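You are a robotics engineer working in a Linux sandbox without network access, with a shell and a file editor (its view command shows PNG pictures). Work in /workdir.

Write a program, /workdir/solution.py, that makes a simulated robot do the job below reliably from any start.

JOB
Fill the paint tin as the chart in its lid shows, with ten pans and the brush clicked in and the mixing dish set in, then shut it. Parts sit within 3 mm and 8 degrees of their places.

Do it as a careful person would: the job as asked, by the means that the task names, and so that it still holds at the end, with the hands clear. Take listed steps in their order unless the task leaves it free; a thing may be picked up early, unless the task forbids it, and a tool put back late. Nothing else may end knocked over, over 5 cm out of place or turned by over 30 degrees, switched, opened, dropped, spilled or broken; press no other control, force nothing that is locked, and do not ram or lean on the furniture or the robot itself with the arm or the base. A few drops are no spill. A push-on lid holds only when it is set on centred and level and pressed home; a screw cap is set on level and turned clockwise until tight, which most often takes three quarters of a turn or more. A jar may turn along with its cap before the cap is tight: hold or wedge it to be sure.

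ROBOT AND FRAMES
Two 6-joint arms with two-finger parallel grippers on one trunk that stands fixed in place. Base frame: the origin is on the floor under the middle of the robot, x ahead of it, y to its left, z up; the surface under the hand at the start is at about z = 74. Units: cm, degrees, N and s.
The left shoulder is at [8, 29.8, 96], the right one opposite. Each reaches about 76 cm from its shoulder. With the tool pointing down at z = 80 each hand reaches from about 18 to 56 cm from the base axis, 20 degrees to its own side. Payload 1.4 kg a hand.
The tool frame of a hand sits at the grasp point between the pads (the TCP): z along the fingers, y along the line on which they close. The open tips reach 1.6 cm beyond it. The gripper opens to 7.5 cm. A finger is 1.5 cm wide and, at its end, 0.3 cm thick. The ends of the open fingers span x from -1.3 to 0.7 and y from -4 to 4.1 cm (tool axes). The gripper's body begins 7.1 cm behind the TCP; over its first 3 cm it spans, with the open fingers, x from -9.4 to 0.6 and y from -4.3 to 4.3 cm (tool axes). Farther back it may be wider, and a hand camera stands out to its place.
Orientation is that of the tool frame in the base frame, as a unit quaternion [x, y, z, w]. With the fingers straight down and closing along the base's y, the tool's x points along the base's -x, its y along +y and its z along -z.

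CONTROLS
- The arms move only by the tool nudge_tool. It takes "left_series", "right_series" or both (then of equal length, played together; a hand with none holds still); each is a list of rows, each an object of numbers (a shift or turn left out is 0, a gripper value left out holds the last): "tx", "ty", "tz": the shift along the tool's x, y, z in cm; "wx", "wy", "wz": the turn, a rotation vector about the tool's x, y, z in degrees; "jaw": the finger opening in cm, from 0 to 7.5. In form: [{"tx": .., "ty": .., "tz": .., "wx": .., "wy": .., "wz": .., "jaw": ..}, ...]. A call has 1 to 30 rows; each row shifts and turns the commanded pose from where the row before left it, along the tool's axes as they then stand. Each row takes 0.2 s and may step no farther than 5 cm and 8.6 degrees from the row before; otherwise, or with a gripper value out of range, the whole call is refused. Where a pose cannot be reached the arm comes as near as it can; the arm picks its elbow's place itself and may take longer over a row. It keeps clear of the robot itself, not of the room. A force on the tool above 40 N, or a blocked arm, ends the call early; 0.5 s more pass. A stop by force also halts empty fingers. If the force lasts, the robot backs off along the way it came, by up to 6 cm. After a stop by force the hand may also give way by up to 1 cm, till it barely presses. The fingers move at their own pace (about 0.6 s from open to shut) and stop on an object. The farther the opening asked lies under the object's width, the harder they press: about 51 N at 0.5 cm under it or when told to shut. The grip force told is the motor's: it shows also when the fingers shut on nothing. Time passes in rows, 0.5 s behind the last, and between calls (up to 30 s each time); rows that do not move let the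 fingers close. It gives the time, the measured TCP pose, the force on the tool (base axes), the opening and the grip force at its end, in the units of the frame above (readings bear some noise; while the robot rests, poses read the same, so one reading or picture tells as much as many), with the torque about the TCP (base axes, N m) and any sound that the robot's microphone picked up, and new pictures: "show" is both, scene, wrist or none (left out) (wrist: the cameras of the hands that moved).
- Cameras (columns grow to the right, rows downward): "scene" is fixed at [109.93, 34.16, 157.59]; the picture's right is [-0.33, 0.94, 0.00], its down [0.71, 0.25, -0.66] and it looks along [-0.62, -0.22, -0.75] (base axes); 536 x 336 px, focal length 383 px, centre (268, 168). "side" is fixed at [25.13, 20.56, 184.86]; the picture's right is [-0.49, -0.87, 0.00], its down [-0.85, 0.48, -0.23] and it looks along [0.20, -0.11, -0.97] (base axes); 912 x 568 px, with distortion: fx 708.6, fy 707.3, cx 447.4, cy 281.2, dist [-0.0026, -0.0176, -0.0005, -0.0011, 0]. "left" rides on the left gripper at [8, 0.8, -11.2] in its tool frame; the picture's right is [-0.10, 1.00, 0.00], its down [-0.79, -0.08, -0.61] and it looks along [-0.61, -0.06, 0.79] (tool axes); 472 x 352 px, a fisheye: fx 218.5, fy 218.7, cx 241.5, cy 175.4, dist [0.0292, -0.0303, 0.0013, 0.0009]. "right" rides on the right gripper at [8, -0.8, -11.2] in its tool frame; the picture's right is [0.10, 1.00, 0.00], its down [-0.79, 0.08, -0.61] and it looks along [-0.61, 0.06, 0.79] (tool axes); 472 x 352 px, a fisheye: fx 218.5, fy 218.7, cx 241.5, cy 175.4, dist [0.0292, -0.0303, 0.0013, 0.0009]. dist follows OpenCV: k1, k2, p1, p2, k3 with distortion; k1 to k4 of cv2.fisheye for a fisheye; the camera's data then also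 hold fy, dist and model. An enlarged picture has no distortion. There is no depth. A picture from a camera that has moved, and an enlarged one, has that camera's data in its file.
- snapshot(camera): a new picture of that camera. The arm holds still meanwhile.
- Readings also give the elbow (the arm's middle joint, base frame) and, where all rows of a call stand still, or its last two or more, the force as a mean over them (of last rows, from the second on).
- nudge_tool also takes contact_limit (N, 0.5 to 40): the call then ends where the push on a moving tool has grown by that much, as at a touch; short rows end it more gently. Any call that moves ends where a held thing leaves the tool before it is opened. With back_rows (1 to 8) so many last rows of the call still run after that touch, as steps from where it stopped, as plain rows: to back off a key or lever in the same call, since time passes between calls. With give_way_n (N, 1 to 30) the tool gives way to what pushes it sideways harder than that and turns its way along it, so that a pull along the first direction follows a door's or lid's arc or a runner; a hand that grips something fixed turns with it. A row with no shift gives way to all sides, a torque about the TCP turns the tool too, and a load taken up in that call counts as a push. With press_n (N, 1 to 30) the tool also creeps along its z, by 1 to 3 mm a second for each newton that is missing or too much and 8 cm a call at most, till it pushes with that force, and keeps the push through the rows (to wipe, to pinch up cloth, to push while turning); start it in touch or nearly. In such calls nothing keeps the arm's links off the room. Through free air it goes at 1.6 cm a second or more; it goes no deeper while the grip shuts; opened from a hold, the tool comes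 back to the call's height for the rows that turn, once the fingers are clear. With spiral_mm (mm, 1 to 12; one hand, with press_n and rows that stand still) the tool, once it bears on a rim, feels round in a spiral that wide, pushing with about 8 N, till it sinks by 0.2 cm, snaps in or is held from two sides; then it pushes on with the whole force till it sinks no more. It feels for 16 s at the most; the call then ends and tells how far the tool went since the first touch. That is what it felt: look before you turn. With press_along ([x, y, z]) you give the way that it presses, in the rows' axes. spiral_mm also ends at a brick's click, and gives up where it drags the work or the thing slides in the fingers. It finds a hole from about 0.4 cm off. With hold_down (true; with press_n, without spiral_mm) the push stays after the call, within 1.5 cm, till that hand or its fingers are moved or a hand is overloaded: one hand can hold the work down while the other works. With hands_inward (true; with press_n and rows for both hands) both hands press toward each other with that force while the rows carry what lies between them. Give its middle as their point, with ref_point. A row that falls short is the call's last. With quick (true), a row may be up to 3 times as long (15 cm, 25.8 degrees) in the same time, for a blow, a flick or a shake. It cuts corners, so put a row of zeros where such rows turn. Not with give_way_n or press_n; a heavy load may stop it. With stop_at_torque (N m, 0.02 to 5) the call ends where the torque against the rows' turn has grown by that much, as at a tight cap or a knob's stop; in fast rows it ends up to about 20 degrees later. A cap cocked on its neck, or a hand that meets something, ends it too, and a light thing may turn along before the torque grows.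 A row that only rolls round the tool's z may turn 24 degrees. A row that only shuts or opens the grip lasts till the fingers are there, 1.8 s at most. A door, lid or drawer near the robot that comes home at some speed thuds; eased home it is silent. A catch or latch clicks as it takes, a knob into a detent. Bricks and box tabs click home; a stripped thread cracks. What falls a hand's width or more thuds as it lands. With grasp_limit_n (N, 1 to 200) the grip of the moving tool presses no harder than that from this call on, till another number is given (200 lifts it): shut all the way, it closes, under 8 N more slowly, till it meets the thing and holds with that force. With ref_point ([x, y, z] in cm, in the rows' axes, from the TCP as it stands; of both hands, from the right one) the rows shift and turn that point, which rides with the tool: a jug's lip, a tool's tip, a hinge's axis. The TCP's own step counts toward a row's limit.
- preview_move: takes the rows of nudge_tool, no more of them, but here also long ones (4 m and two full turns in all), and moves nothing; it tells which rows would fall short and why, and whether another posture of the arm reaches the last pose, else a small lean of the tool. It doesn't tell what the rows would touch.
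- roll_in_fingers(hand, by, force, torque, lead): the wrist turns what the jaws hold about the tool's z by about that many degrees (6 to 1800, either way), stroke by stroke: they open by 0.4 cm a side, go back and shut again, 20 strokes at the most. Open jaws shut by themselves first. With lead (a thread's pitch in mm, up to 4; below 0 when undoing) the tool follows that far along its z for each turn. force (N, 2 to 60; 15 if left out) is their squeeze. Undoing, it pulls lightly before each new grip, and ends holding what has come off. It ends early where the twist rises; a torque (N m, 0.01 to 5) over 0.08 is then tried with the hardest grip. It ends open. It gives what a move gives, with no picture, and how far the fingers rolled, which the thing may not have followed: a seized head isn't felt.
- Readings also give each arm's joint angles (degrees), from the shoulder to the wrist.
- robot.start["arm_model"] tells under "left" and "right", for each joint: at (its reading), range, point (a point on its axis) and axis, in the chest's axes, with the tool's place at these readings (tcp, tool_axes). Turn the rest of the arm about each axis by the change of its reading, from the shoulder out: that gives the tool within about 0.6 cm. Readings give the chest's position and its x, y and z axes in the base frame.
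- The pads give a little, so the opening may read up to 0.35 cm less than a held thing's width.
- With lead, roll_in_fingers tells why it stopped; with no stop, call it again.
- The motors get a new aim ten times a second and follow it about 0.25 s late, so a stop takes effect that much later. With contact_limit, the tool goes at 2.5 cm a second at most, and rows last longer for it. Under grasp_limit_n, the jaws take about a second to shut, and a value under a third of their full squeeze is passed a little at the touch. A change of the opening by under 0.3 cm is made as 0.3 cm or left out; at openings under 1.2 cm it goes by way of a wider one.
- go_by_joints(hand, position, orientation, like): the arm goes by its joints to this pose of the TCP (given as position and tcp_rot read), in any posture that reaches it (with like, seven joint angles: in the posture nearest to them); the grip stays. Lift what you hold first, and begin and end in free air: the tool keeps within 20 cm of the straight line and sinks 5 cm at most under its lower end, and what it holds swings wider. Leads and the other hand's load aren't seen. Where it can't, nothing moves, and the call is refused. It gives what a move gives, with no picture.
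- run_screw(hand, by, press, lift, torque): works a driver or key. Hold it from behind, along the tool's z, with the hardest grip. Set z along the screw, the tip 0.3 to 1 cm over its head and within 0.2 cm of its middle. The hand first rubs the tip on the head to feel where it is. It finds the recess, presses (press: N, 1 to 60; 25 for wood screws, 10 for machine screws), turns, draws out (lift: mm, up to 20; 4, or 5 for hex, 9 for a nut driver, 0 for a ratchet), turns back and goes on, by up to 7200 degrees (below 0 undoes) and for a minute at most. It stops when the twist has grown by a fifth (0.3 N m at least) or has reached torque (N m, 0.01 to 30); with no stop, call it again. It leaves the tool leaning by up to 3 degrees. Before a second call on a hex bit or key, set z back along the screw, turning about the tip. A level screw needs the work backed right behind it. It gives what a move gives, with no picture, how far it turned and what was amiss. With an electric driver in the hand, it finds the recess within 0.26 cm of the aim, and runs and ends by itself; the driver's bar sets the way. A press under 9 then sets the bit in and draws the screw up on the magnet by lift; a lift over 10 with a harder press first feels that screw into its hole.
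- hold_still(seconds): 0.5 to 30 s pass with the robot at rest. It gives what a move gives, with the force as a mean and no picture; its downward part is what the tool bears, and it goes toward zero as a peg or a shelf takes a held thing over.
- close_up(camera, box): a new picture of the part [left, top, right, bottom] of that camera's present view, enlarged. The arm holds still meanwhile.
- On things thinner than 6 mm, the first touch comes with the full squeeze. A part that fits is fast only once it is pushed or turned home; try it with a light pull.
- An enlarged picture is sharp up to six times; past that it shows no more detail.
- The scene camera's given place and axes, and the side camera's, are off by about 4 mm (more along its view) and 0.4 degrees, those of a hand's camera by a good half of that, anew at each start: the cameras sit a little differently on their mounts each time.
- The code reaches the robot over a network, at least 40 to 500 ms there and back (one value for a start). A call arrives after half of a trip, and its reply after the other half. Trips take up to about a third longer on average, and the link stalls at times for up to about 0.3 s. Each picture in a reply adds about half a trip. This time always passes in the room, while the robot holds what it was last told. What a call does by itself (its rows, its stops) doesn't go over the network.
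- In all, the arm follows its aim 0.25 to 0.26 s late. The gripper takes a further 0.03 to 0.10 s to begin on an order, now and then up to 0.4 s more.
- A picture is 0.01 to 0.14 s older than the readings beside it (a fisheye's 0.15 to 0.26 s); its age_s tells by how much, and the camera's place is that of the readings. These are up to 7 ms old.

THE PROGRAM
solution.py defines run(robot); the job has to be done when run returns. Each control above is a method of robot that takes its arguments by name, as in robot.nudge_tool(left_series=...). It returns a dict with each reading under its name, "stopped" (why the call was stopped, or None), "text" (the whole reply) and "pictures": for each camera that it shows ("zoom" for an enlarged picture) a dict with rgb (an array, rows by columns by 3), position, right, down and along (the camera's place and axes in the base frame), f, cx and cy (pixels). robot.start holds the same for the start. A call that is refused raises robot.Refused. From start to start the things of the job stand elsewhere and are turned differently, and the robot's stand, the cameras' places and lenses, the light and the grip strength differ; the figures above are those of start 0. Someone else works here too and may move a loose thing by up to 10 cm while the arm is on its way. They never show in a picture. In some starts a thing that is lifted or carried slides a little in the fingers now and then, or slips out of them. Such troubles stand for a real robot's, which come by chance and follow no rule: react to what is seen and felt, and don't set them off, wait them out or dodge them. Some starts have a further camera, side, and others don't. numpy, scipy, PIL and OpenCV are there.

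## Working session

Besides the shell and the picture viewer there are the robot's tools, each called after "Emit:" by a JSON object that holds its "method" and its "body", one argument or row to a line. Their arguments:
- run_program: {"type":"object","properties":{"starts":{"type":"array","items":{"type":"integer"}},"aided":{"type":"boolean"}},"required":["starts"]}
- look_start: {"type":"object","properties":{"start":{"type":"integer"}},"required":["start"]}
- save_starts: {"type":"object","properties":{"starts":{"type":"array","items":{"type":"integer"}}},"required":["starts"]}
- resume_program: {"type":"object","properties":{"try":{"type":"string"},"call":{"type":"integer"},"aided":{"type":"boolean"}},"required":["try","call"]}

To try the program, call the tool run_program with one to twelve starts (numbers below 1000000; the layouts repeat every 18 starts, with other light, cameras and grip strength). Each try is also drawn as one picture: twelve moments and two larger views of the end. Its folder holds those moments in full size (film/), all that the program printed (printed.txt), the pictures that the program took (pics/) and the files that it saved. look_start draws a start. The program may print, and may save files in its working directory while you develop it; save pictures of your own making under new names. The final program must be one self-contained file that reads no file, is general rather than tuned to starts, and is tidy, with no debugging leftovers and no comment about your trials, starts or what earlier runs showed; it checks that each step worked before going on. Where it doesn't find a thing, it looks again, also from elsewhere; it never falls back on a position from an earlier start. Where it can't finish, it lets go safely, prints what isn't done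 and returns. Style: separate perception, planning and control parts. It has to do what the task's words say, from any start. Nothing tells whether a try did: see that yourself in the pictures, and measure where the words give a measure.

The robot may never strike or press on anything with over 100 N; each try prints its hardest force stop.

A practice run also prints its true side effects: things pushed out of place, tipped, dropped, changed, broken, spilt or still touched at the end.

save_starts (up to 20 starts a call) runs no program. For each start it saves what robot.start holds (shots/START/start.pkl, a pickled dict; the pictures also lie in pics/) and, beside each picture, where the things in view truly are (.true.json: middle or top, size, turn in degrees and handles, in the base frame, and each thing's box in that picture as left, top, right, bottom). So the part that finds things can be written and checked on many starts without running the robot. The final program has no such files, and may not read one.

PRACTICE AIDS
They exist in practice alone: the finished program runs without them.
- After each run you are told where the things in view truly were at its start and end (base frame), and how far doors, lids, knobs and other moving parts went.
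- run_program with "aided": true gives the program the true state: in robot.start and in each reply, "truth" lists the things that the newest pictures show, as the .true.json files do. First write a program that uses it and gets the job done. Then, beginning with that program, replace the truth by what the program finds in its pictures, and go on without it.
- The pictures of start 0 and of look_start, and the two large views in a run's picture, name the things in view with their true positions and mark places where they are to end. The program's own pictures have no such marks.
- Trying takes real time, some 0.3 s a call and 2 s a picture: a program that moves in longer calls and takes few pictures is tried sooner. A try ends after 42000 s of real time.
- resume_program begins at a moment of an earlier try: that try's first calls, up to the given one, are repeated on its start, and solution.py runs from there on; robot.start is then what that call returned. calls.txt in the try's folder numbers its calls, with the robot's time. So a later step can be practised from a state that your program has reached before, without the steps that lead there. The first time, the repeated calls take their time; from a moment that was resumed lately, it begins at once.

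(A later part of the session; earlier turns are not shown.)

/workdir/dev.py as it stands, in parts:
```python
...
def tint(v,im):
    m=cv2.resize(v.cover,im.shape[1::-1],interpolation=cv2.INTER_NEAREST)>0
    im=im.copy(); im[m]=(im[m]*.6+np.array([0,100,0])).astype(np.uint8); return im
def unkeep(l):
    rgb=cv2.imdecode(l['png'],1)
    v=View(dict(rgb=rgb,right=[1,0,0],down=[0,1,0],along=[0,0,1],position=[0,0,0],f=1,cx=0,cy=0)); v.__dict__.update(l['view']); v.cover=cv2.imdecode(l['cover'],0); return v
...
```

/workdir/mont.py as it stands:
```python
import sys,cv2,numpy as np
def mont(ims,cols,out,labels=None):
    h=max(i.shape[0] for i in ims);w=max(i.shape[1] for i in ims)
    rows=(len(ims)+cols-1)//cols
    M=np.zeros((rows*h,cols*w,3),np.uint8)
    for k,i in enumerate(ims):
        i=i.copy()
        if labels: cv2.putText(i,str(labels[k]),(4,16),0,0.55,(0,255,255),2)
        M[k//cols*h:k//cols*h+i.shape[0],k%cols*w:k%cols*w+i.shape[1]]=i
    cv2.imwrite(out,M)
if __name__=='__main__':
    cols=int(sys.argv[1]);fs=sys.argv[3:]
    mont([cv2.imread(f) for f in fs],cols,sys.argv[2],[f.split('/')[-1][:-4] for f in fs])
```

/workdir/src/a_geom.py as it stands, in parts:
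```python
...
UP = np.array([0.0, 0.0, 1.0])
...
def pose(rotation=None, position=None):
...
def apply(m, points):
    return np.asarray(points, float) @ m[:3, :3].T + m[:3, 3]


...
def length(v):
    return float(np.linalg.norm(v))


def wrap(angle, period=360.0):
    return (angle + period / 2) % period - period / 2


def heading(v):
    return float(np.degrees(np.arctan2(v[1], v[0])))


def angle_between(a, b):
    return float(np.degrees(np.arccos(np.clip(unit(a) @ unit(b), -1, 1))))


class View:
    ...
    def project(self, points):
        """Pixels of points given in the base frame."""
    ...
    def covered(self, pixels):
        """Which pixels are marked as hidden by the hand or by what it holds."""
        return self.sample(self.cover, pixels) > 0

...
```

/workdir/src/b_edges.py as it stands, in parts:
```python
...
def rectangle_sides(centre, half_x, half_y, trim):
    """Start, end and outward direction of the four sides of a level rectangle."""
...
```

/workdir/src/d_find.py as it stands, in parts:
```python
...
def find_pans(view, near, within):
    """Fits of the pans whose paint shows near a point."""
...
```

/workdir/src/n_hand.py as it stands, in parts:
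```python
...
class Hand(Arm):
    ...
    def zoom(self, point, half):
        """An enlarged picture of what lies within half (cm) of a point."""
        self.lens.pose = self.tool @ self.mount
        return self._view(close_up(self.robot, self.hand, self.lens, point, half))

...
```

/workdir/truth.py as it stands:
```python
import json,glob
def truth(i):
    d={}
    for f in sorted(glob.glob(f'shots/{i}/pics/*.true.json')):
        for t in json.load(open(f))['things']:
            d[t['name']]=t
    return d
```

```bash
cd /workdir; ls runs; cat runs/01[1-9]*/printed.txt
```

```text
002_start0
003_start0
004_start0
005_start9
006_start9
007_start9
008_start9
009_start9
010_start9
011_start18
011_start19
011_start20
011_start21
011_start22
011_start23
011_start24
011_start25
011_start26
finger 0.8461538461538461 55 [-0.34 -0.23 -0.01  0.    0.   -0.  ] [  7.91   0.78 -11.18] [  8.25   1.01 -11.17]
finger 0.9090909090909091 60 [ 0.04 -0.04 -0.21 -0.   -0.    0.  ] [  7.91  -0.84 -11.3 ] [  7.87  -0.79 -11.1 ]
finger 0.7727272727272727 51 [-0.09  0.12  0.01 -0.   -0.    0.  ] [  7.96   0.77 -11.19] [  8.05   0.65 -11.2 ]
finger 0.8307692307692308 54 [-0.21 -0.08 -0.18  0.   -0.   -0.  ] [  8.06  -0.75 -11.33] [  8.27  -0.67 -11.15]
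finger 0.7575757575757576 50 [-0.3  -0.12  0.18  0.    0.   -0.  ] [  7.99   0.79 -11.15] [  8.29   0.91 -11.32]
finger 0.8787878787878788 58 [ 0.18 -0.    0.31 -0.    0.    0.  ] [  8.03  -0.8  -11.31] [  7.85  -0.8  -11.62]
finger 0.8636363636363636 57 [ 0.2  -0.04 -0.32  0.   -0.   -0.  ] [  7.92   0.76 -11.16] [  7.72   0.8  -10.84]
finger 0.8787878787878788 58 [ 0.38 -0.03 -0.32 -0.    0.    0.  ] [  7.9   -0.89 -11.31] [  7.52  -0.86 -10.98]
finger 0.9090909090909091 60 [ 0.05  0.13 -0.15 -0.   -0.    0.  ] [  7.94   0.79 -11.14] [  7.89   0.66 -10.98]
finger 0.8461538461538461 55 [ 0.06 -0.1  -0.29 -0.   -0.   -0.  ] [  7.85  -0.79 -11.3 ] [  7.79  -0.69 -11.01]
finger 0.8484848484848485 56 [ 0.16  0.06 -0.14  0.    0.   -0.  ] [  7.98   0.83 -11.15] [  7.81   0.77 -11.  ]
finger 0.8307692307692308 54 [ 0.09  0.31 -0.54 -0.   -0.    0.  ] [  7.95  -0.67 -11.34] [  7.86  -0.99 -10.8 ]
finger 0.8181818181818182 54 [-0.08 -0.1  -0.15 -0.   -0.    0.  ] [  7.91   0.77 -11.15] [  7.99   0.87 -11.  ]
finger 0.8636363636363636 57 [ 0.09 -0.26 -0.2  -0.   -0.    0.  ] [  7.8   -0.81 -11.35] [  7.71  -0.55 -11.15]
finger 0.7878787878787878 52 [ 0.41 -0.25  0.1   0.    0.   -0.  ] [  7.99   0.76 -11.16] [  7.58   1.01 -11.25]
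finger 0.803030303030303 53 [-0.19 -0.12 -0.05 -0.    0.    0.  ] [  8.03  -0.78 -11.33] [  8.22  -0.66 -11.28]
finger 0.8769230769230769 57 [-0.68  0.17  0.24  0.   -0.   -0.  ] [  8.02   0.75 -11.16] [  8.7    0.58 -11.39]
finger 0.8939393939393939 59 [ 0.29 -0.31 -0.29  0.    0.   -0.  ] [  8.    -0.84 -11.33] [  7.71  -0.53 -11.04]
```

Emit:
{"method": "run_program", "body": {
  "starts": [28,29,30,31,33,34,35],
  "aided": true
}}

```text
start 28: the program ran to its end; ended at 29 s after 33 calls; force stops 0; side effects: none; picture: runs/012_start28/film.png
truly, at the start (base frame, cm): paint tin middle [43.0, 14.1, 75.6], turned 91.0 degrees; mixing dish middle [42.7, 27.3, 75.3], turned 112.0 degrees; yellow paint pan middle [41.9, 37.0, 75.3], turned 39.0 degrees; orange paint pan middle [56.4, 5.0, 75.3], turned 127.0 degrees; red paint pan middle [57.2, 13.5, 75.3], turned 86.0 degrees; pink paint pan middle [43.2, -3.4, 75.3], turned -117.0 degrees; purple paint pan middle [54.9, 20.0, 75.3], turned 60.0 degrees; blue paint pan middle [46.6, 1.0, 75.3], turned -57.0 degrees; teal paint pan middle [60.6, -19.3, 75.3], turned -125.0 degrees; green paint pan middle [58.6, 49.8, 75.3], turned 67.0 degrees; brown paint pan middle [58.6, -3.4, 75.3], turned -46.0 degrees; black paint pan middle [45.2, 42.4, 75.3], turned -55.0 degrees; pocket brush middle [64.2, 45.2, 75.8], turned -90.0 degrees; paint tin lid middle [31.3, 13.8, 74.7], turned to 180.0 degrees (shut 0.0, open 180.0); grey paint pan middle [56.1, 33.3, 75.3], turned -80.0 degrees; white paint pan middle [48.6, -19.8, 75.3], turned -91.0 degrees
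truly, at the end (base frame, cm): paint tin middle [43.0, 14.1, 75.6], turned 91.0 degrees; mixing dish middle [42.7, 27.3, 75.3], turned 112.0 degrees; yellow paint pan middle [41.9, 37.0, 75.3], turned 39.0 degrees; orange paint pan middle [56.4, 5.0, 75.3], turned 127.0 degrees; red paint pan middle [57.2, 13.5, 75.3], turned 86.0 degrees; pink paint pan middle [43.2, -3.4, 75.3], turned -117.0 degrees; purple paint pan middle [54.9, 20.0, 75.3], turned 60.0 degrees; blue paint pan middle [46.6, 1.0, 75.3], turned -57.0 degrees; teal paint pan middle [60.6, -19.3, 75.3], turned -125.0 degrees; green paint pan middle [58.6, 49.8, 75.3], turned 67.0 degrees; brown paint pan middle [58.6, -3.4, 75.3], turned -46.0 degrees; black paint pan middle [45.2, 42.4, 75.3], turned -55.0 degrees; pocket brush middle [64.2, 45.2, 75.8], turned -90.0 degrees; paint tin lid middle [31.3, 13.8, 74.7], turned to 180.0 degrees (shut 0.0, open 180.0); grey paint pan middle [56.1, 33.3, 75.3], turned -80.0 degrees; white paint pan middle [48.6, -19.8, 75.3], turned -91.0 degrees
truly, parts that move: paint tin lid turns from 0 (shut) to 180 (open) degrees: 180 at the start, 180 to 180 on the way, 180 at the end
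finger 0.12307692307692308 8 [-0.13  0.02 -0.18 -0.   -0.   -0.  ] [  8.     0.82 -11.14] [  8.13   0.8  -10.96]
finger 0.8181818181818182 54 [ 0.12  0.32 -0.1  -0.    0.    0.  ] [  8.03  -0.66 -11.36] [  7.91  -0.97 -11.26]

start 29: the program ran to its end; ended at 33 s after 33 calls; force stops 0; side effects: none; picture: runs/012_start29/film.png
truly, at the start (base frame, cm): paint tin middle [39.3, -6.7, 75.3], turned -5.0 degrees; mixing dish middle [55.2, 42.6, 75.3], turned -125.0 degrees; yellow paint pan middle [68.2, 17.0, 75.3], turned -134.0 degrees; orange paint pan middle [63.9, -5.1, 75.3], turned 69.0 degrees; red paint pan middle [51.0, 34.1, 75.3], turned 153.0 degrees; pink paint pan middle [42.2, -22.9, 75.3], turned -99.0 degrees; purple paint pan middle [55.2, 5.3, 75.3], turned -78.0 degrees; blue paint pan middle [50.7, -34.7, 75.3], turned 169.0 degrees; teal paint pan middle [62.6, -28.5, 75.3], turned -4.0 degrees; green paint pan middle [40.5, 26.7, 75.1], turned 28.0 degrees; brown paint pan middle [60.6, -37.5, 75.3], turned 64.0 degrees; black paint pan middle [64.0, 7.6, 75.3], turned -80.0 degrees; pocket brush middle [64.2, 35.2, 75.8], turned -90.0 degrees; white paint pan middle [48.6, -29.8, 75.3], turned -91.0 degrees; paint tin lid middle [40.3, 5.1, 75.4], turned to 180.0 degrees (shut 0.0, open 180.0); grey paint pan middle [56.1, 23.3, 75.3], turned -80.0 degrees
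truly, at the end (base frame, cm): paint tin middle [39.3, -6.7, 75.3], turned -5.0 degrees; mixing dish middle [55.2, 42.6, 75.3], turned -125.0 degrees; yellow paint pan middle [68.2, 17.0, 75.3], turned -134.0 degrees; orange paint pan middle [63.9, -5.1, 75.3], turned 69.0 degrees; red paint pan middle [51.0, 34.1, 75.3], turned 153.0 degrees; pink paint pan middle [42.2, -22.9, 75.3], turned -99.0 degrees; purple paint pan middle [55.2, 5.3, 75.3], turned -78.0 degrees; blue paint pan middle [50.7, -34.7, 75.3], turned 169.0 degrees; teal paint pan middle [62.6, -28.5, 75.3], turned -4.0 degrees; green paint pan middle [40.5, 26.7, 75.1], turned 28.0 degrees; brown paint pan middle [60.6, -37.5, 75.3], turned 64.0 degrees; black paint pan middle [64.0, 7.6, 75.3], turned -80.0 degrees; pocket brush middle [64.2, 35.2, 75.8], turned -90.0 degrees; white paint pan middle [48.6, -29.8, 75.3], turned -91.0 degrees; paint tin lid middle [40.3, 5.1, 75.4], turned to 180.0 degrees (shut 0.0, open 180.0); grey paint pan middle [56.1, 23.3, 75.3], turned -80.0 degrees
truly, parts that move: paint tin lid turns from 0 (shut) to 180 (open) degrees: 180 at the start, 180 to 180 on the way, 180 at the end
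finger 0.8636363636363636 57 [-0.04 -0.04  0.22 -0.    0.    0.  ] [  7.96   0.76 -11.15] [  8.     0.79 -11.37]
finger 0.8787878787878788 58 [ 0.2  -0.13 -0.25  0.   -0.   -0.  ] [  7.91  -0.86 -11.28] [  7.71  -0.73 -11.03]

start 30: the program ran to its end; ended at 41 s after 33 calls; force stops 0; side effects: none; picture: runs/012_start30/film.png
truly, at the start (base frame, cm): paint tin middle [44.2, 9.9, 75.4], turned 94.0 degrees; mixing dish middle [54.0, 27.9, 75.3], turned -92.0 degrees; yellow paint pan middle [38.4, 37.9, 74.9], turned 147.0 degrees; orange paint pan middle [58.0, -8.5, 75.3], turned 102.0 degrees; red paint pan middle [55.5, 45.6, 75.3], turned -122.0 degrees; pink paint pan middle [52.0, -7.9, 75.3], turned 104.0 degrees; purple paint pan middle [49.2, 50.1, 75.3], turned -152.0 degrees; blue paint pan middle [42.2, -4.8, 75.3], turned 29.0 degrees; teal paint pan middle [62.4, -24.3, 75.3], turned 129.0 degrees; green paint pan middle [44.2, 30.5, 75.3], turned 67.0 degrees; brown paint pan middle [66.9, -7.1, 75.3], turned 31.0 degrees; black paint pan middle [46.9, 25.8, 75.3], turned 26.0 degrees; pocket brush middle [62.9, 44.7, 75.8], turned -89.0 degrees; white paint pan middle [48.0, -20.4, 75.3], turned -91.0 degrees; paint tin lid middle [32.4, 9.2, 75.4], turned to 180.0 degrees (shut 0.0, open 180.0); grey paint pan middle [54.9, 32.7, 75.3], turned -79.0 degrees
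truly, at the end (base frame, cm): paint tin middle [44.2, 9.9, 75.4], turned 94.0 degrees; mixing dish middle [54.0, 27.9, 75.3], turned -92.0 degrees; yellow paint pan middle [38.4, 37.9, 74.9], turned 147.0 degrees; orange paint pan middle [58.0, -8.5, 75.3], turned 102.0 degrees; red paint pan middle [55.5, 45.6, 75.3], turned -122.0 degrees; pink paint pan middle [52.0, -7.9, 75.3], turned 104.0 degrees; purple paint pan middle [49.2, 50.1, 75.3], turned -152.0 degrees; blue paint pan middle [42.2, -4.8, 75.3], turned 29.0 degrees; teal paint pan middle [62.4, -24.3, 75.3], turned 129.0 degrees; green paint pan middle [44.2, 30.5, 75.3], turned 67.0 degrees; brown paint pan middle [66.9, -7.1, 75.3], turned 31.0 degrees; black paint pan middle [46.9, 25.8, 75.3], turned 26.0 degrees; pocket brush middle [62.9, 44.7, 75.8], turned -89.0 degrees; paint tin lid middle [32.4, 9.2, 75.4], turned to 180.0 degrees (shut 0.0, open 180.0); white paint pan middle [48.0, -20.4, 75.3], turned -91.0 degrees; grey paint pan middle [54.9, 32.7, 75.3], turned -79.0 degrees
truly, parts that move: paint tin lid turns from 0 (shut) to 180 (open) degrees: 180 at the start, 180 to 180 on the way, 180 at the end
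finger 0.8484848484848485 56 [-0.11  0.02  0.04  0.    0.   -0.  ] [  7.94   0.82 -11.17] [  8.04   0.8  -11.22]
finger 0.8787878787878788 58 [ 0.38 -0.06 -0.17 -0.    0.    0.  ] [  7.92  -0.69 -11.31] [  7.54  -0.63 -11.14]

start 31: the program ran to its end; ended at 32 s after 33 calls; force stops 0; side effects: none; picture: runs/012_start31/film.png
truly, at the start (base frame, cm): paint tin middle [47.7, 9.2, 75.4], turned 93.0 degrees; mixing dish middle [66.7, 27.6, 75.3], turned 25.0 degrees; yellow paint pan middle [40.3, 34.4, 75.1], turned -100.0 degrees; orange paint pan middle [61.5, -9.9, 75.3], turned 103.0 degrees; red paint pan middle [54.2, 46.8, 75.3], turned 59.0 degrees; pink paint pan middle [42.4, -25.3, 75.3], turned -165.0 degrees; purple paint pan middle [49.7, 33.7, 75.3], turned -18.0 degrees; blue paint pan middle [41.2, -13.8, 75.3], turned -56.0 degrees; teal paint pan middle [65.9, 2.4, 75.3], turned -179.0 degrees; green paint pan middle [57.3, 39.2, 75.3], turned -39.0 degrees; brown paint pan middle [64.1, -17.1, 75.3], turned -167.0 degrees; black paint pan middle [49.0, 43.6, 75.3], turned 3.0 degrees; pocket brush middle [64.1, 40.9, 75.8], turned -91.0 degrees; white paint pan middle [47.7, -23.9, 75.3], turned -92.0 degrees
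truly, at the end (base frame, cm): paint tin middle [47.7, 9.2, 75.4], turned 93.0 degrees; mixing dish middle [66.7, 27.6, 75.3], turned 25.0 degrees; yellow paint pan middle [40.3, 34.4, 75.1], turned -100.0 degrees; orange paint pan middle [61.5, -9.9, 75.3], turned 103.0 degrees; red paint pan middle [54.2, 46.8, 75.3], turned 59.0 degrees; pink paint pan middle [42.4, -25.3, 75.3], turned -165.0 degrees; purple paint pan middle [49.7, 33.7, 75.3], turned -18.0 degrees; blue paint pan middle [41.2, -13.8, 75.3], turned -56.0 degrees; teal paint pan middle [65.9, 2.4, 75.3], turned -179.0 degrees; green paint pan middle [57.3, 39.2, 75.3], turned -39.0 degrees; brown paint pan middle [64.1, -17.1, 75.3], turned -167.0 degrees; black paint pan middle [49.0, 43.6, 75.3], turned 3.0 degrees; pocket brush middle [64.1, 40.9, 75.8], turned -91.0 degrees; white paint pan middle [47.7, -23.9, 75.3], turned -92.0 degrees
truly, parts that move: paint tin lid turns from 0 (shut) to 180 (open) degrees: 180 at the start, 180 to 180 on the way, 180 at the end
finger 0.8787878787878788 58 [ 0.18 -0.12  0.04  0.   -0.    0.  ] [  7.91   0.77 -11.13] [  7.72   0.89 -11.18]
finger 0.8484848484848485 56 [ 0.13  0.16 -0.3   0.   -0.   -0.  ] [  7.86  -0.8  -11.32] [  7.73  -0.96 -11.02]

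start 33: the program ran to its end; ended at 34 s after 33 calls; force stops 0; side effects: none; picture: runs/012_start33/film.png
truly, at the start (base frame, cm): paint tin middle [48.5, 7.0, 75.4], turned -90.0 degrees; mixing dish middle [47.9, 28.5, 75.3], turned -20.0 degrees; yellow paint pan middle [58.3, 32.2, 75.3], turned -65.0 degrees; orange paint pan middle [60.2, -28.6, 75.3], turned 61.0 degrees; red paint pan middle [50.8, 40.7, 75.3], turned -82.0 degrees; pink paint pan middle [37.7, 1.1, 74.5], turned 38.0 degrees; purple paint pan middle [42.5, 42.1, 75.3], turned 52.0 degrees; blue paint pan middle [47.2, -29.5, 75.3], turned 112.0 degrees; teal paint pan middle [68.3, -10.6, 75.3], turned -88.0 degrees; green paint pan middle [41.4, 32.6, 75.3], turned -110.0 degrees; brown paint pan middle [61.6, -3.9, 75.3], turned 114.0 degrees; black paint pan middle [55.5, 41.1, 75.3], turned 46.0 degrees; pocket brush middle [64.2, 40.2, 75.8], turned -90.0 degrees; white paint pan middle [48.6, -24.8, 75.3], turned -91.0 degrees
truly, at the end (base frame, cm): paint tin middle [48.5, 7.0, 75.4], turned -90.0 degrees; mixing dish middle [47.9, 28.5, 75.3], turned -20.0 degrees; yellow paint pan middle [58.3, 32.2, 75.3], turned -65.0 degrees; orange paint pan middle [60.2, -28.6, 75.3], turned 61.0 degrees; red paint pan middle [50.8, 40.7, 75.3], turned -82.0 degrees; pink paint pan middle [37.7, 1.1, 74.5], turned 38.0 degrees; purple paint pan middle [42.5, 42.1, 75.3], turned 52.0 degrees; blue paint pan middle [47.2, -29.5, 75.3], turned 112.0 degrees; teal paint pan middle [68.3, -10.6, 75.3], turned -88.0 degrees; green paint pan middle [41.4, 32.6, 75.3], turned -110.0 degrees; brown paint pan middle [61.6, -3.9, 75.3], turned 114.0 degrees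; black paint pan middle [55.5, 41.1, 75.3], turned 46.0 degrees; pocket brush middle [64.2, 40.2, 75.8], turned -90.0 degrees; white paint pan middle [48.6, -24.8, 75.3], turned -91.0 degrees
truly, parts that move: paint tin lid turns from 0 (shut) to 180 (open) degrees: 180 at the start, 180 to 180 on the way, 180 at the end
finger 0.6818181818181818 45 [ 0.01 -0.08  0.32  0.   -0.   -0.  ] [  7.92   0.77 -11.14] [  7.92   0.85 -11.46]
finger 0.8769230769230769 57 [ 0.07  0.01 -0.43  0.   -0.   -0.  ] [  7.89  -0.83 -11.27] [  7.82  -0.84 -10.84]

start 34: the program ran to its end; ended at 30 s after 33 calls; force stops 0; side effects: none; picture: runs/012_start34/film.png
truly, at the start (base frame, cm): paint tin middle [48.5, 2.0, 75.4], turned -90.0 degrees; mixing dish middle [47.5, 24.7, 75.3], turned 3.0 degrees; yellow paint pan middle [55.9, 38.4, 75.3], turned -38.0 degrees; orange paint pan middle [58.1, -10.0, 75.3], turned -56.0 degrees; red paint pan middle [41.8, 30.3, 75.3], turned -98.0 degrees; pink paint pan middle [48.0, -13.8, 75.3], turned -119.0 degrees; purple paint pan middle [40.7, 20.6, 75.2], turned 134.0 degrees; blue paint pan middle [41.3, -20.3, 75.3], turned 170.0 degrees; teal paint pan middle [55.2, -20.8, 75.3], turned 66.0 degrees; green paint pan middle [49.5, 34.1, 75.3], turned 72.0 degrees; brown paint pan middle [56.1, -35.3, 75.3], turned 16.0 degrees; black paint pan middle [41.2, 25.1, 75.3], turned 70.0 degrees; pocket brush middle [64.2, 35.2, 75.8], turned -90.0 degrees; white paint pan middle [48.6, -29.8, 75.3], turned -91.0 degrees; grey paint pan middle [56.1, 23.3, 75.3], turned -80.0 degrees; brush rest middle [64.2, 36.0, 75.4], turned -90.0 degrees
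truly, at the end (base frame, cm): paint tin middle [48.5, 2.0, 75.4], turned -90.0 degrees; mixing dish middle [47.5, 24.7, 75.3], turned 3.0 degrees; yellow paint pan middle [55.9, 38.4, 75.3], turned -38.0 degrees; orange paint pan middle [58.1, -10.0, 75.3], turned -56.0 degrees; red paint pan middle [41.8, 30.3, 75.3], turned -98.0 degrees; pink paint pan middle [48.0, -13.8, 75.3], turned -119.0 degrees; purple paint pan middle [40.7, 20.6, 75.2], turned 134.0 degrees; blue paint pan middle [41.3, -20.3, 75.3], turned 170.0 degrees; teal paint pan middle [55.2, -20.8, 75.3], turned 66.0 degrees; green paint pan middle [49.5, 34.1, 75.3], turned 72.0 degrees; brown paint pan middle [56.1, -35.3, 75.3], turned 16.0 degrees; black paint pan middle [41.2, 25.1, 75.3], turned 70.0 degrees; pocket brush middle [64.2, 35.2, 75.8], turned -90.0 degrees; white paint pan middle [48.6, -29.8, 75.3], turned -91.0 degrees; grey paint pan middle [56.1, 23.3, 75.3], turned -80.0 degrees
truly, parts that move: paint tin lid turns from 0 (shut) to 180 (open) degrees: 180 at the start, 180 to 180 on the way, 180 at the end
finger 0.803030303030303 53 [ 0.02 -0.   -0.05  0.    0.   -0.  ] [  7.97   0.79 -11.14] [  7.94   0.79 -11.1 ]
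finger 0.7424242424242424 49 [-0.27  0.15  0.33  0.    0.   -0.  ] [  8.01  -0.74 -11.31] [  8.28  -0.89 -11.64]

start 35: the program ran to its end; ended at 38 s after 33 calls; force stops 0; side effects: none; picture: runs/012_start35/film.png
truly, at the start (base frame, cm): paint tin middle [48.5, 12.0, 75.4], turned -90.0 degrees; mixing dish middle [64.7, 25.2, 75.3], turned -72.0 degrees; yellow paint pan middle [52.9, 40.5, 75.3], turned -74.0 degrees; orange paint pan middle [53.7, -17.4, 75.3], turned -137.0 degrees; red paint pan middle [40.0, 41.4, 75.0], turned 123.0 degrees; pink paint pan middle [41.4, -2.0, 75.3], turned -162.0 degrees; purple paint pan middle [52.3, 47.3, 75.3], turned 102.0 degrees; blue paint pan middle [46.5, -6.8, 75.3], turned 139.0 degrees; teal paint pan middle [61.0, -7.0, 75.3], turned -91.0 degrees; green paint pan middle [48.6, 40.3, 75.3], turned -6.0 degrees; brown paint pan middle [65.9, -2.0, 75.3], turned 123.0 degrees; black paint pan middle [48.6, 33.7, 75.3], turned 9.0 degrees; pocket brush middle [64.2, 45.2, 75.8], turned -90.0 degrees; white paint pan middle [48.6, -19.8, 75.3], turned -91.0 degrees
truly, at the end (base frame, cm): paint tin middle [48.5, 12.0, 75.4], turned -90.0 degrees; mixing dish middle [64.7, 25.2, 75.3], turned -72.0 degrees; yellow paint pan middle [52.9, 40.5, 75.3], turned -74.0 degrees; orange paint pan middle [53.7, -17.4, 75.3], turned -137.0 degrees; red paint pan middle [40.0, 41.4, 75.0], turned 123.0 degrees; pink paint pan middle [41.4, -2.0, 75.3], turned -162.0 degrees; purple paint pan middle [52.3, 47.3, 75.3], turned 102.0 degrees; blue paint pan middle [46.5, -6.8, 75.3], turned 139.0 degrees; teal paint pan middle [61.0, -7.0, 75.3], turned -91.0 degrees; green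 paint pan middle [48.6, 40.3, 75.3], turned -6.0 degrees; brown paint pan middle [65.9, -2.0, 75.3], turned 123.0 degrees; black paint pan middle [48.6, 33.7, 75.3], turned 9.0 degrees; pocket brush middle [64.2, 45.2, 75.8], turned -90.0 degrees; white paint pan middle [48.6, -19.8, 75.3], turned -91.0 degrees
truly, parts that move: paint tin lid turns from 0 (shut) to 180 (open) degrees: 180 at the start, 180 to 180 on the way, 180 at the end
finger 0.7424242424242424 49 [-0.02  0.03 -0.08  0.   -0.   -0.  ] [  7.94   0.79 -11.11] [  7.95   0.76 -11.03]
finger 0.8461538461538461 55 [-0.42 -0.01 -0.14 -0.    0.   -0.  ] [  7.86  -0.68 -11.35] [  8.27  -0.67 -11.21]
```

```bash
cd /workdir
cat > t11.py <<'E'
from dev import *
ims=[]
for s in (19,20,26):
    L=pickle.load(open(f'runs/011_start{s}/log.pkl','rb'))
    for l in L:
        if l['tag']=='survey' and l['az']!=-10:
            v=unkeep(l); ims.append(tint(v,v.rgb)[:,:,::-1])
mont(ims,4,'v/m.png')
E
python3 t11.py
```

```text
(no output)
```

View /workdir/v/m.png

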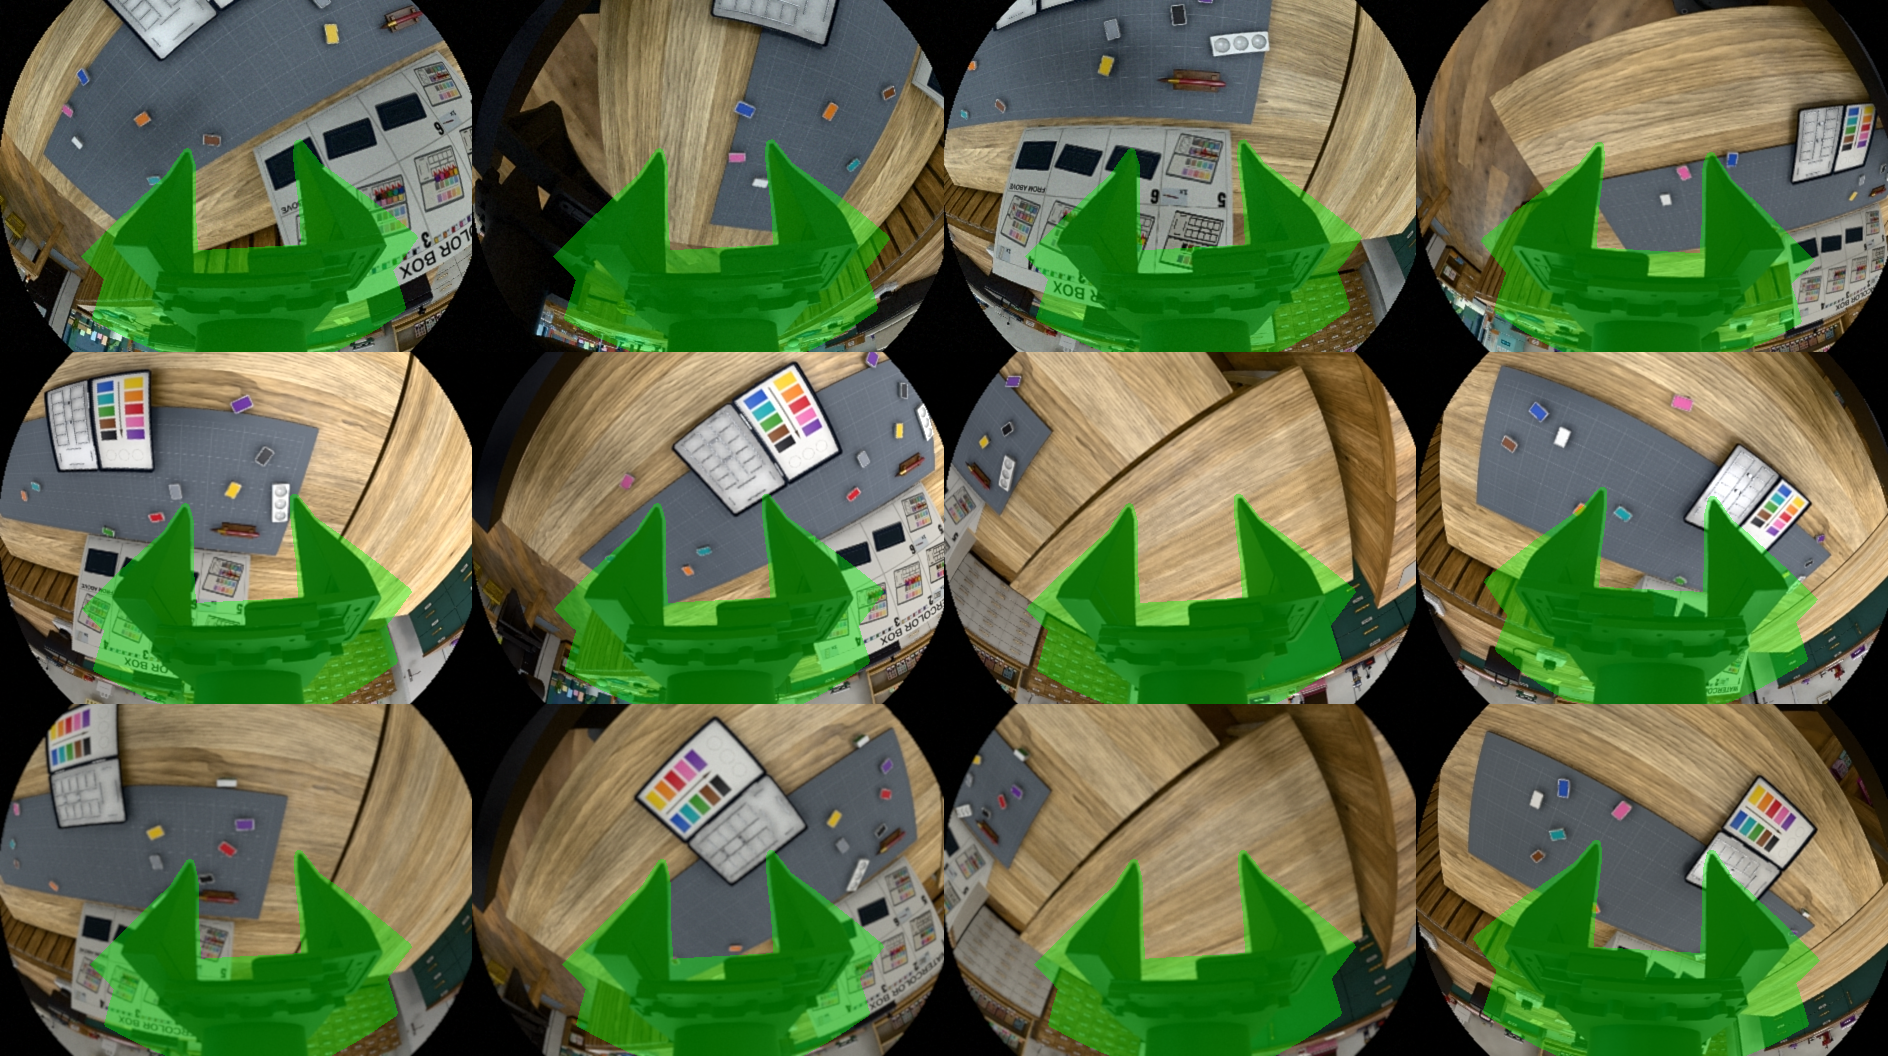

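```bash
cd /workdir && cat >> dev.py <<'E'
def survey_logs():
    for d in sorted(glob.glob('/workdir/runs/01[12]_*')):
        L=pickle.load(open(d+'/log.pkl','rb')); yield int(d.split('start')[1]),L[:-1],L[-1]['truth']
E
cat > t11.py <<'E'
from dev import *
want={26:['green','white','mixing','black'],20:['pink','purple','grey','pocket'],30:['yellow','white','brown'],25:['black','pocket'],35:['red']}
ims=[];lab=[]
for s,L,tr in survey_logs():
    for l in L:
        if l['tag']=='zoom' and l['name'].split()[0] in want.get(s,[]):
            ims.append(unkeep(l).rgb[60:412,60:412,::-1]);lab.append(f"{s} {l['name']}")
ims.append(cv2.resize(cv2.imread(sorted(glob.glob('runs/012_start28/pics/*zoom.png'))[0]),(352,352)));lab.append('28 finger')
mont(ims,5,'v/m.png',lab)
E
python3 t11.py
```

```text
(no output)
```

View /workdir/v/m.png

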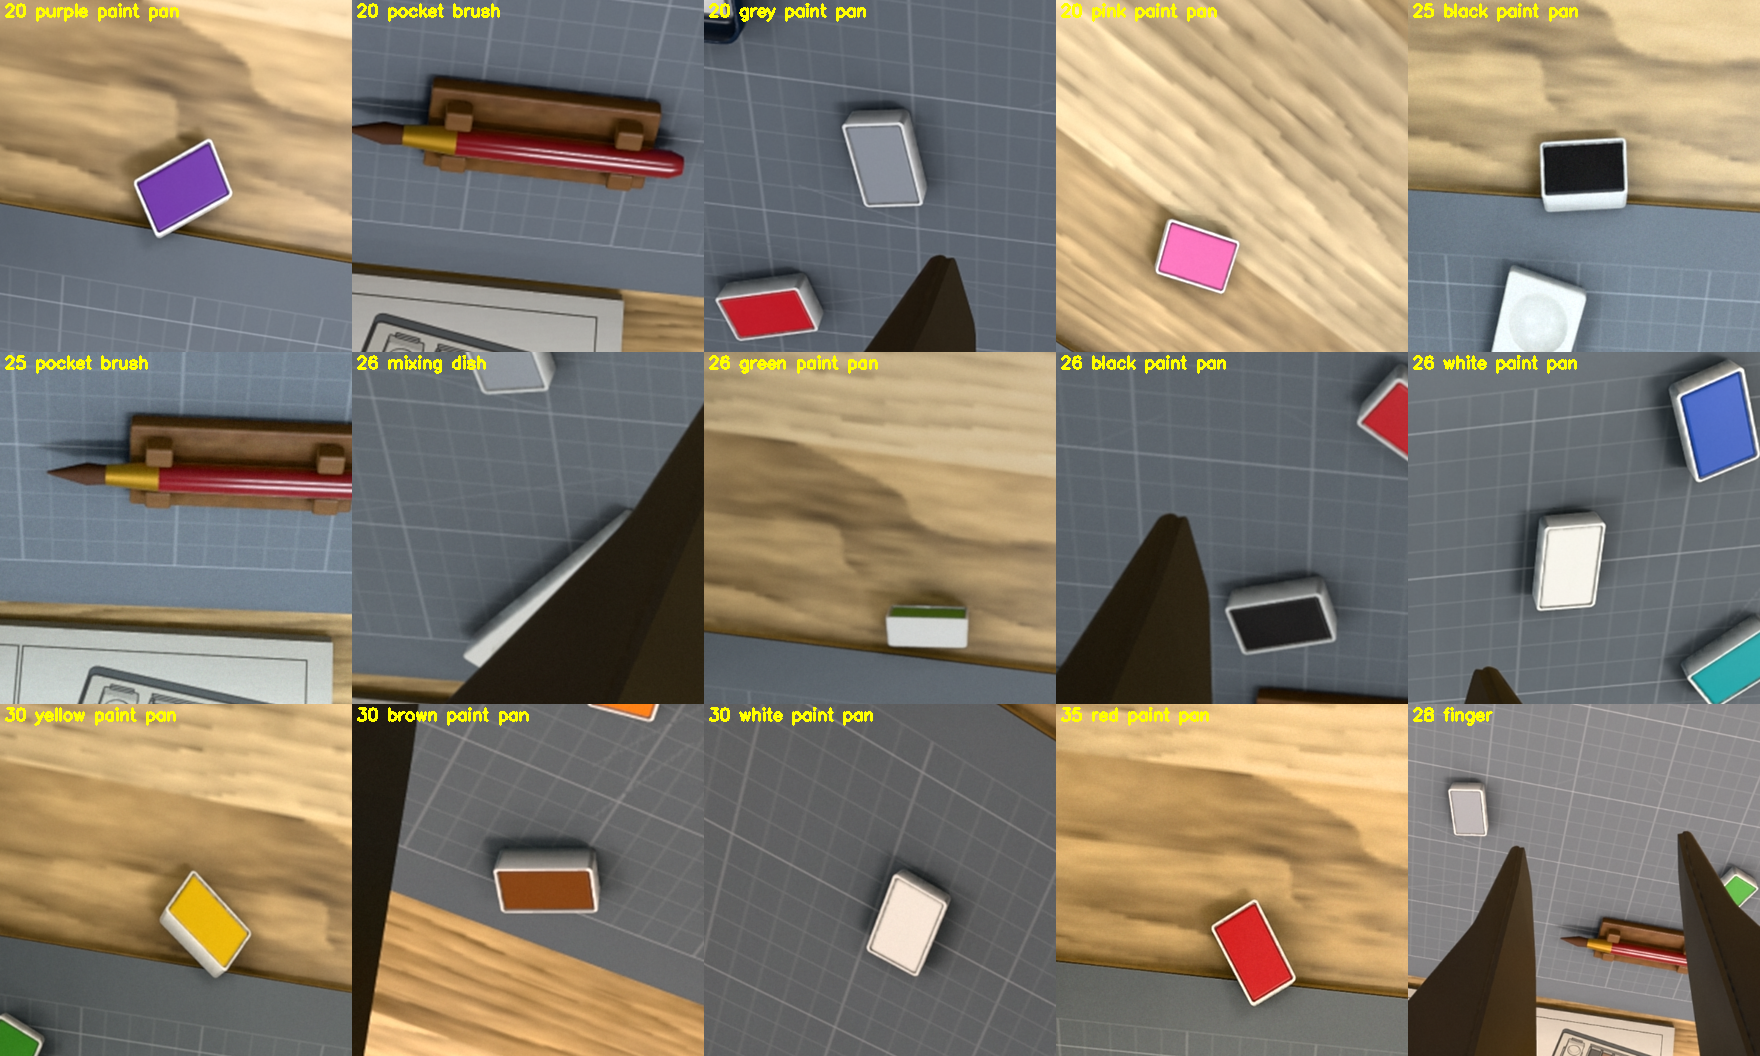

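```bash
cd /workdir && cat > t12.py <<'E'
from dev import *
import time
C={};miss=[];err=[]
def colours(v,T):
    g=np.stack([*np.meshgrid(np.linspace(-.55,.55,5),np.linspace(-1.1,1.1,7)),np.full((7,5),.47)],-1).reshape(-1,3)
    paint=np.median(v.colours(v.project(apply(T,g))),0)
    rim=np.concatenate([np.linspace(a,b,8) for a,b,_ in rectangle_sides([0,0,.5],.9,1.45,.2)])
    w=v.colours(v.project(apply(T,rim))); w=w[np.argsort(w.sum(1))[16:]].mean(0)
    return paint,w
t0=time.time()
for s,L,tr in survey_logs():
    for l in L:
        if l['tag']=='zoom' and 'pan' in l['name']:
            v=unkeep(l); c=np.array(tr[l['name']]['centre']); fs=find_pans(v,c,4)
            if not fs: miss.append((s,l['name'],bool(v.covered(v.project(c[None]))[0]),v.rgb)); continue
            f=min(fs,key=lambda f:length(f.pose[:3,3]-c))
            p,w=colours(v,f.pose); C.setdefault(l['name'].split()[0],[]).append(np.r_[p/w,w,f.share,s])
            err.append(np.r_[f.pose[:3,3]-c,wrap(heading(f.pose[:3,0])-tr[l['name']]['yaw'],180),angle_between(f.pose[:3,2],UP)-tr[l['name']].get('tilt',0),f.share])
print(time.time()-t0,[m[:3] for m in miss]); err=np.array(err); print(len(err),np.percentile(err,[0,2,10,50,90,98,100],axis=0))
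for k,c in C.items():
    c=np.array(c); print(k,len(c),np.median(c[:,:3],0),c[:,:3].min(0),c[:,:3].max(0),c[:,6].min())
mont([m[3][::2,::2,::-1] for m in miss if 'white' not in m[1]],8,'v/m.png',[f'{m[0]} {m[1]}' for m in miss if 'white' not in m[1]])
E
python3 t12.py
```

```text
8.175568342208862 [(18, 'yellow paint pan', False), (18, 'green paint pan', True), (18, 'white paint pan', False), (19, 'white paint pan', False), (19, 'yellow paint pan', False), (19, 'red paint pan', False), (19, 'green paint pan', False), (19, 'black paint pan', False), (19, 'grey paint pan', False), (20, 'green paint pan', True), (20, 'orange paint pan', False), (20, 'pink paint pan', False), (20, 'white paint pan', False), (21, 'purple paint pan', False), (21, 'white paint pan', False), (22, 'teal paint pan', True), (22, 'white paint pan', False), (23, 'white paint pan', False), (24, 'orange paint pan', True), (24, 'brown paint pan', True), (24, 'white paint pan', False), (25, 'red paint pan', True), (25, 'orange paint pan', True), (25, 'green paint pan', False), (25, 'white paint pan', False), (26, 'green paint pan', False), (26, 'orange paint pan', True), (26, 'brown paint pan', False), (26, 'white paint pan', False), (28, 'grey paint pan', False), (28, 'white paint pan', False), (29, 'black paint pan', True), (29, 'grey paint pan', False), (29, 'white paint pan', False), (30, 'white paint pan', False), (31, 'grey paint pan', False), (31, 'brown paint pan', True), (31, 'pink paint pan', False), (31, 'white paint pan', False), (33, 'yellow paint pan', False), (33, 'green paint pan', False), (33, 'teal paint pan', True), (33, 'orange paint pan', False), (33, 'white paint pan', False), (34, 'purple paint pan', False), (34, 'black paint pan', False), (34, 'grey paint pan', False), (34, 'white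 paint pan', False), (35, 'grey paint pan', False), (35, 'white paint pan', False)]
142 [[-12.248  -1.933  -2.584  -5.491 -13.724   0.638]
 [ -1.445  -1.29   -1.092  -5.278  -2.909   0.673]
 [ -0.957  -0.961  -0.737  -2.671   0.837   0.792]
 [ -0.104   0.114  -0.055   0.287   2.338   0.957]
 [  1.172   1.418   0.726   3.175   4.878   1.   ]
 [  2.026   2.612   1.546   4.096  21.751   1.   ]
 [  3.307   2.819  10.57   76.338  69.815   1.   ]]
red 14 [0.868 0.184 0.234] [0.822 0.112 0.15 ] [0.957 0.339 0.361] 0.7028985507246377
purple 14 [0.538 0.304 0.737] [0.455 0.208 0.679] [0.638 0.458 0.825] 0.7916666666666666
black 13 [0.242 0.253 0.271] [0.113 0.111 0.116] [0.398 0.396 0.4  ] 0.717391304347826
grey 10 [0.644 0.673 0.713] [0.6   0.619 0.649] [0.732 0.758 0.81 ] 0.855072463768116
orange 11 [1.015 0.58  0.204] [0.975 0.551 0.098] [1.081 0.641 0.345] 0.6666666666666666
pink 14 [0.998 0.51  0.763] [0.909 0.407 0.685] [1.088 0.631 0.884] 0.8405797101449275
blue 16 [0.292 0.439 0.827] [0.146 0.329 0.731] [0.367 0.497 0.94 ] 0.7753623188405797
brown 13 [0.555 0.323 0.15 ] [0.504 0.281 0.102] [0.619 0.374 0.265] 0.6739130434782609
teal 14 [0.116 0.723 0.759] [0.069 0.64  0.662] [0.297 0.909 0.905] 0.6956521739130435
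yellow 13 [1.003 0.868 0.286] [0.994 0.836 0.06 ] [1.083 0.944 0.514] 0.638095238095238
green 10 [0.313 0.685 0.232] [0.223 0.622 0.096] [0.513 0.816 0.476] 0.8405797101449275
```

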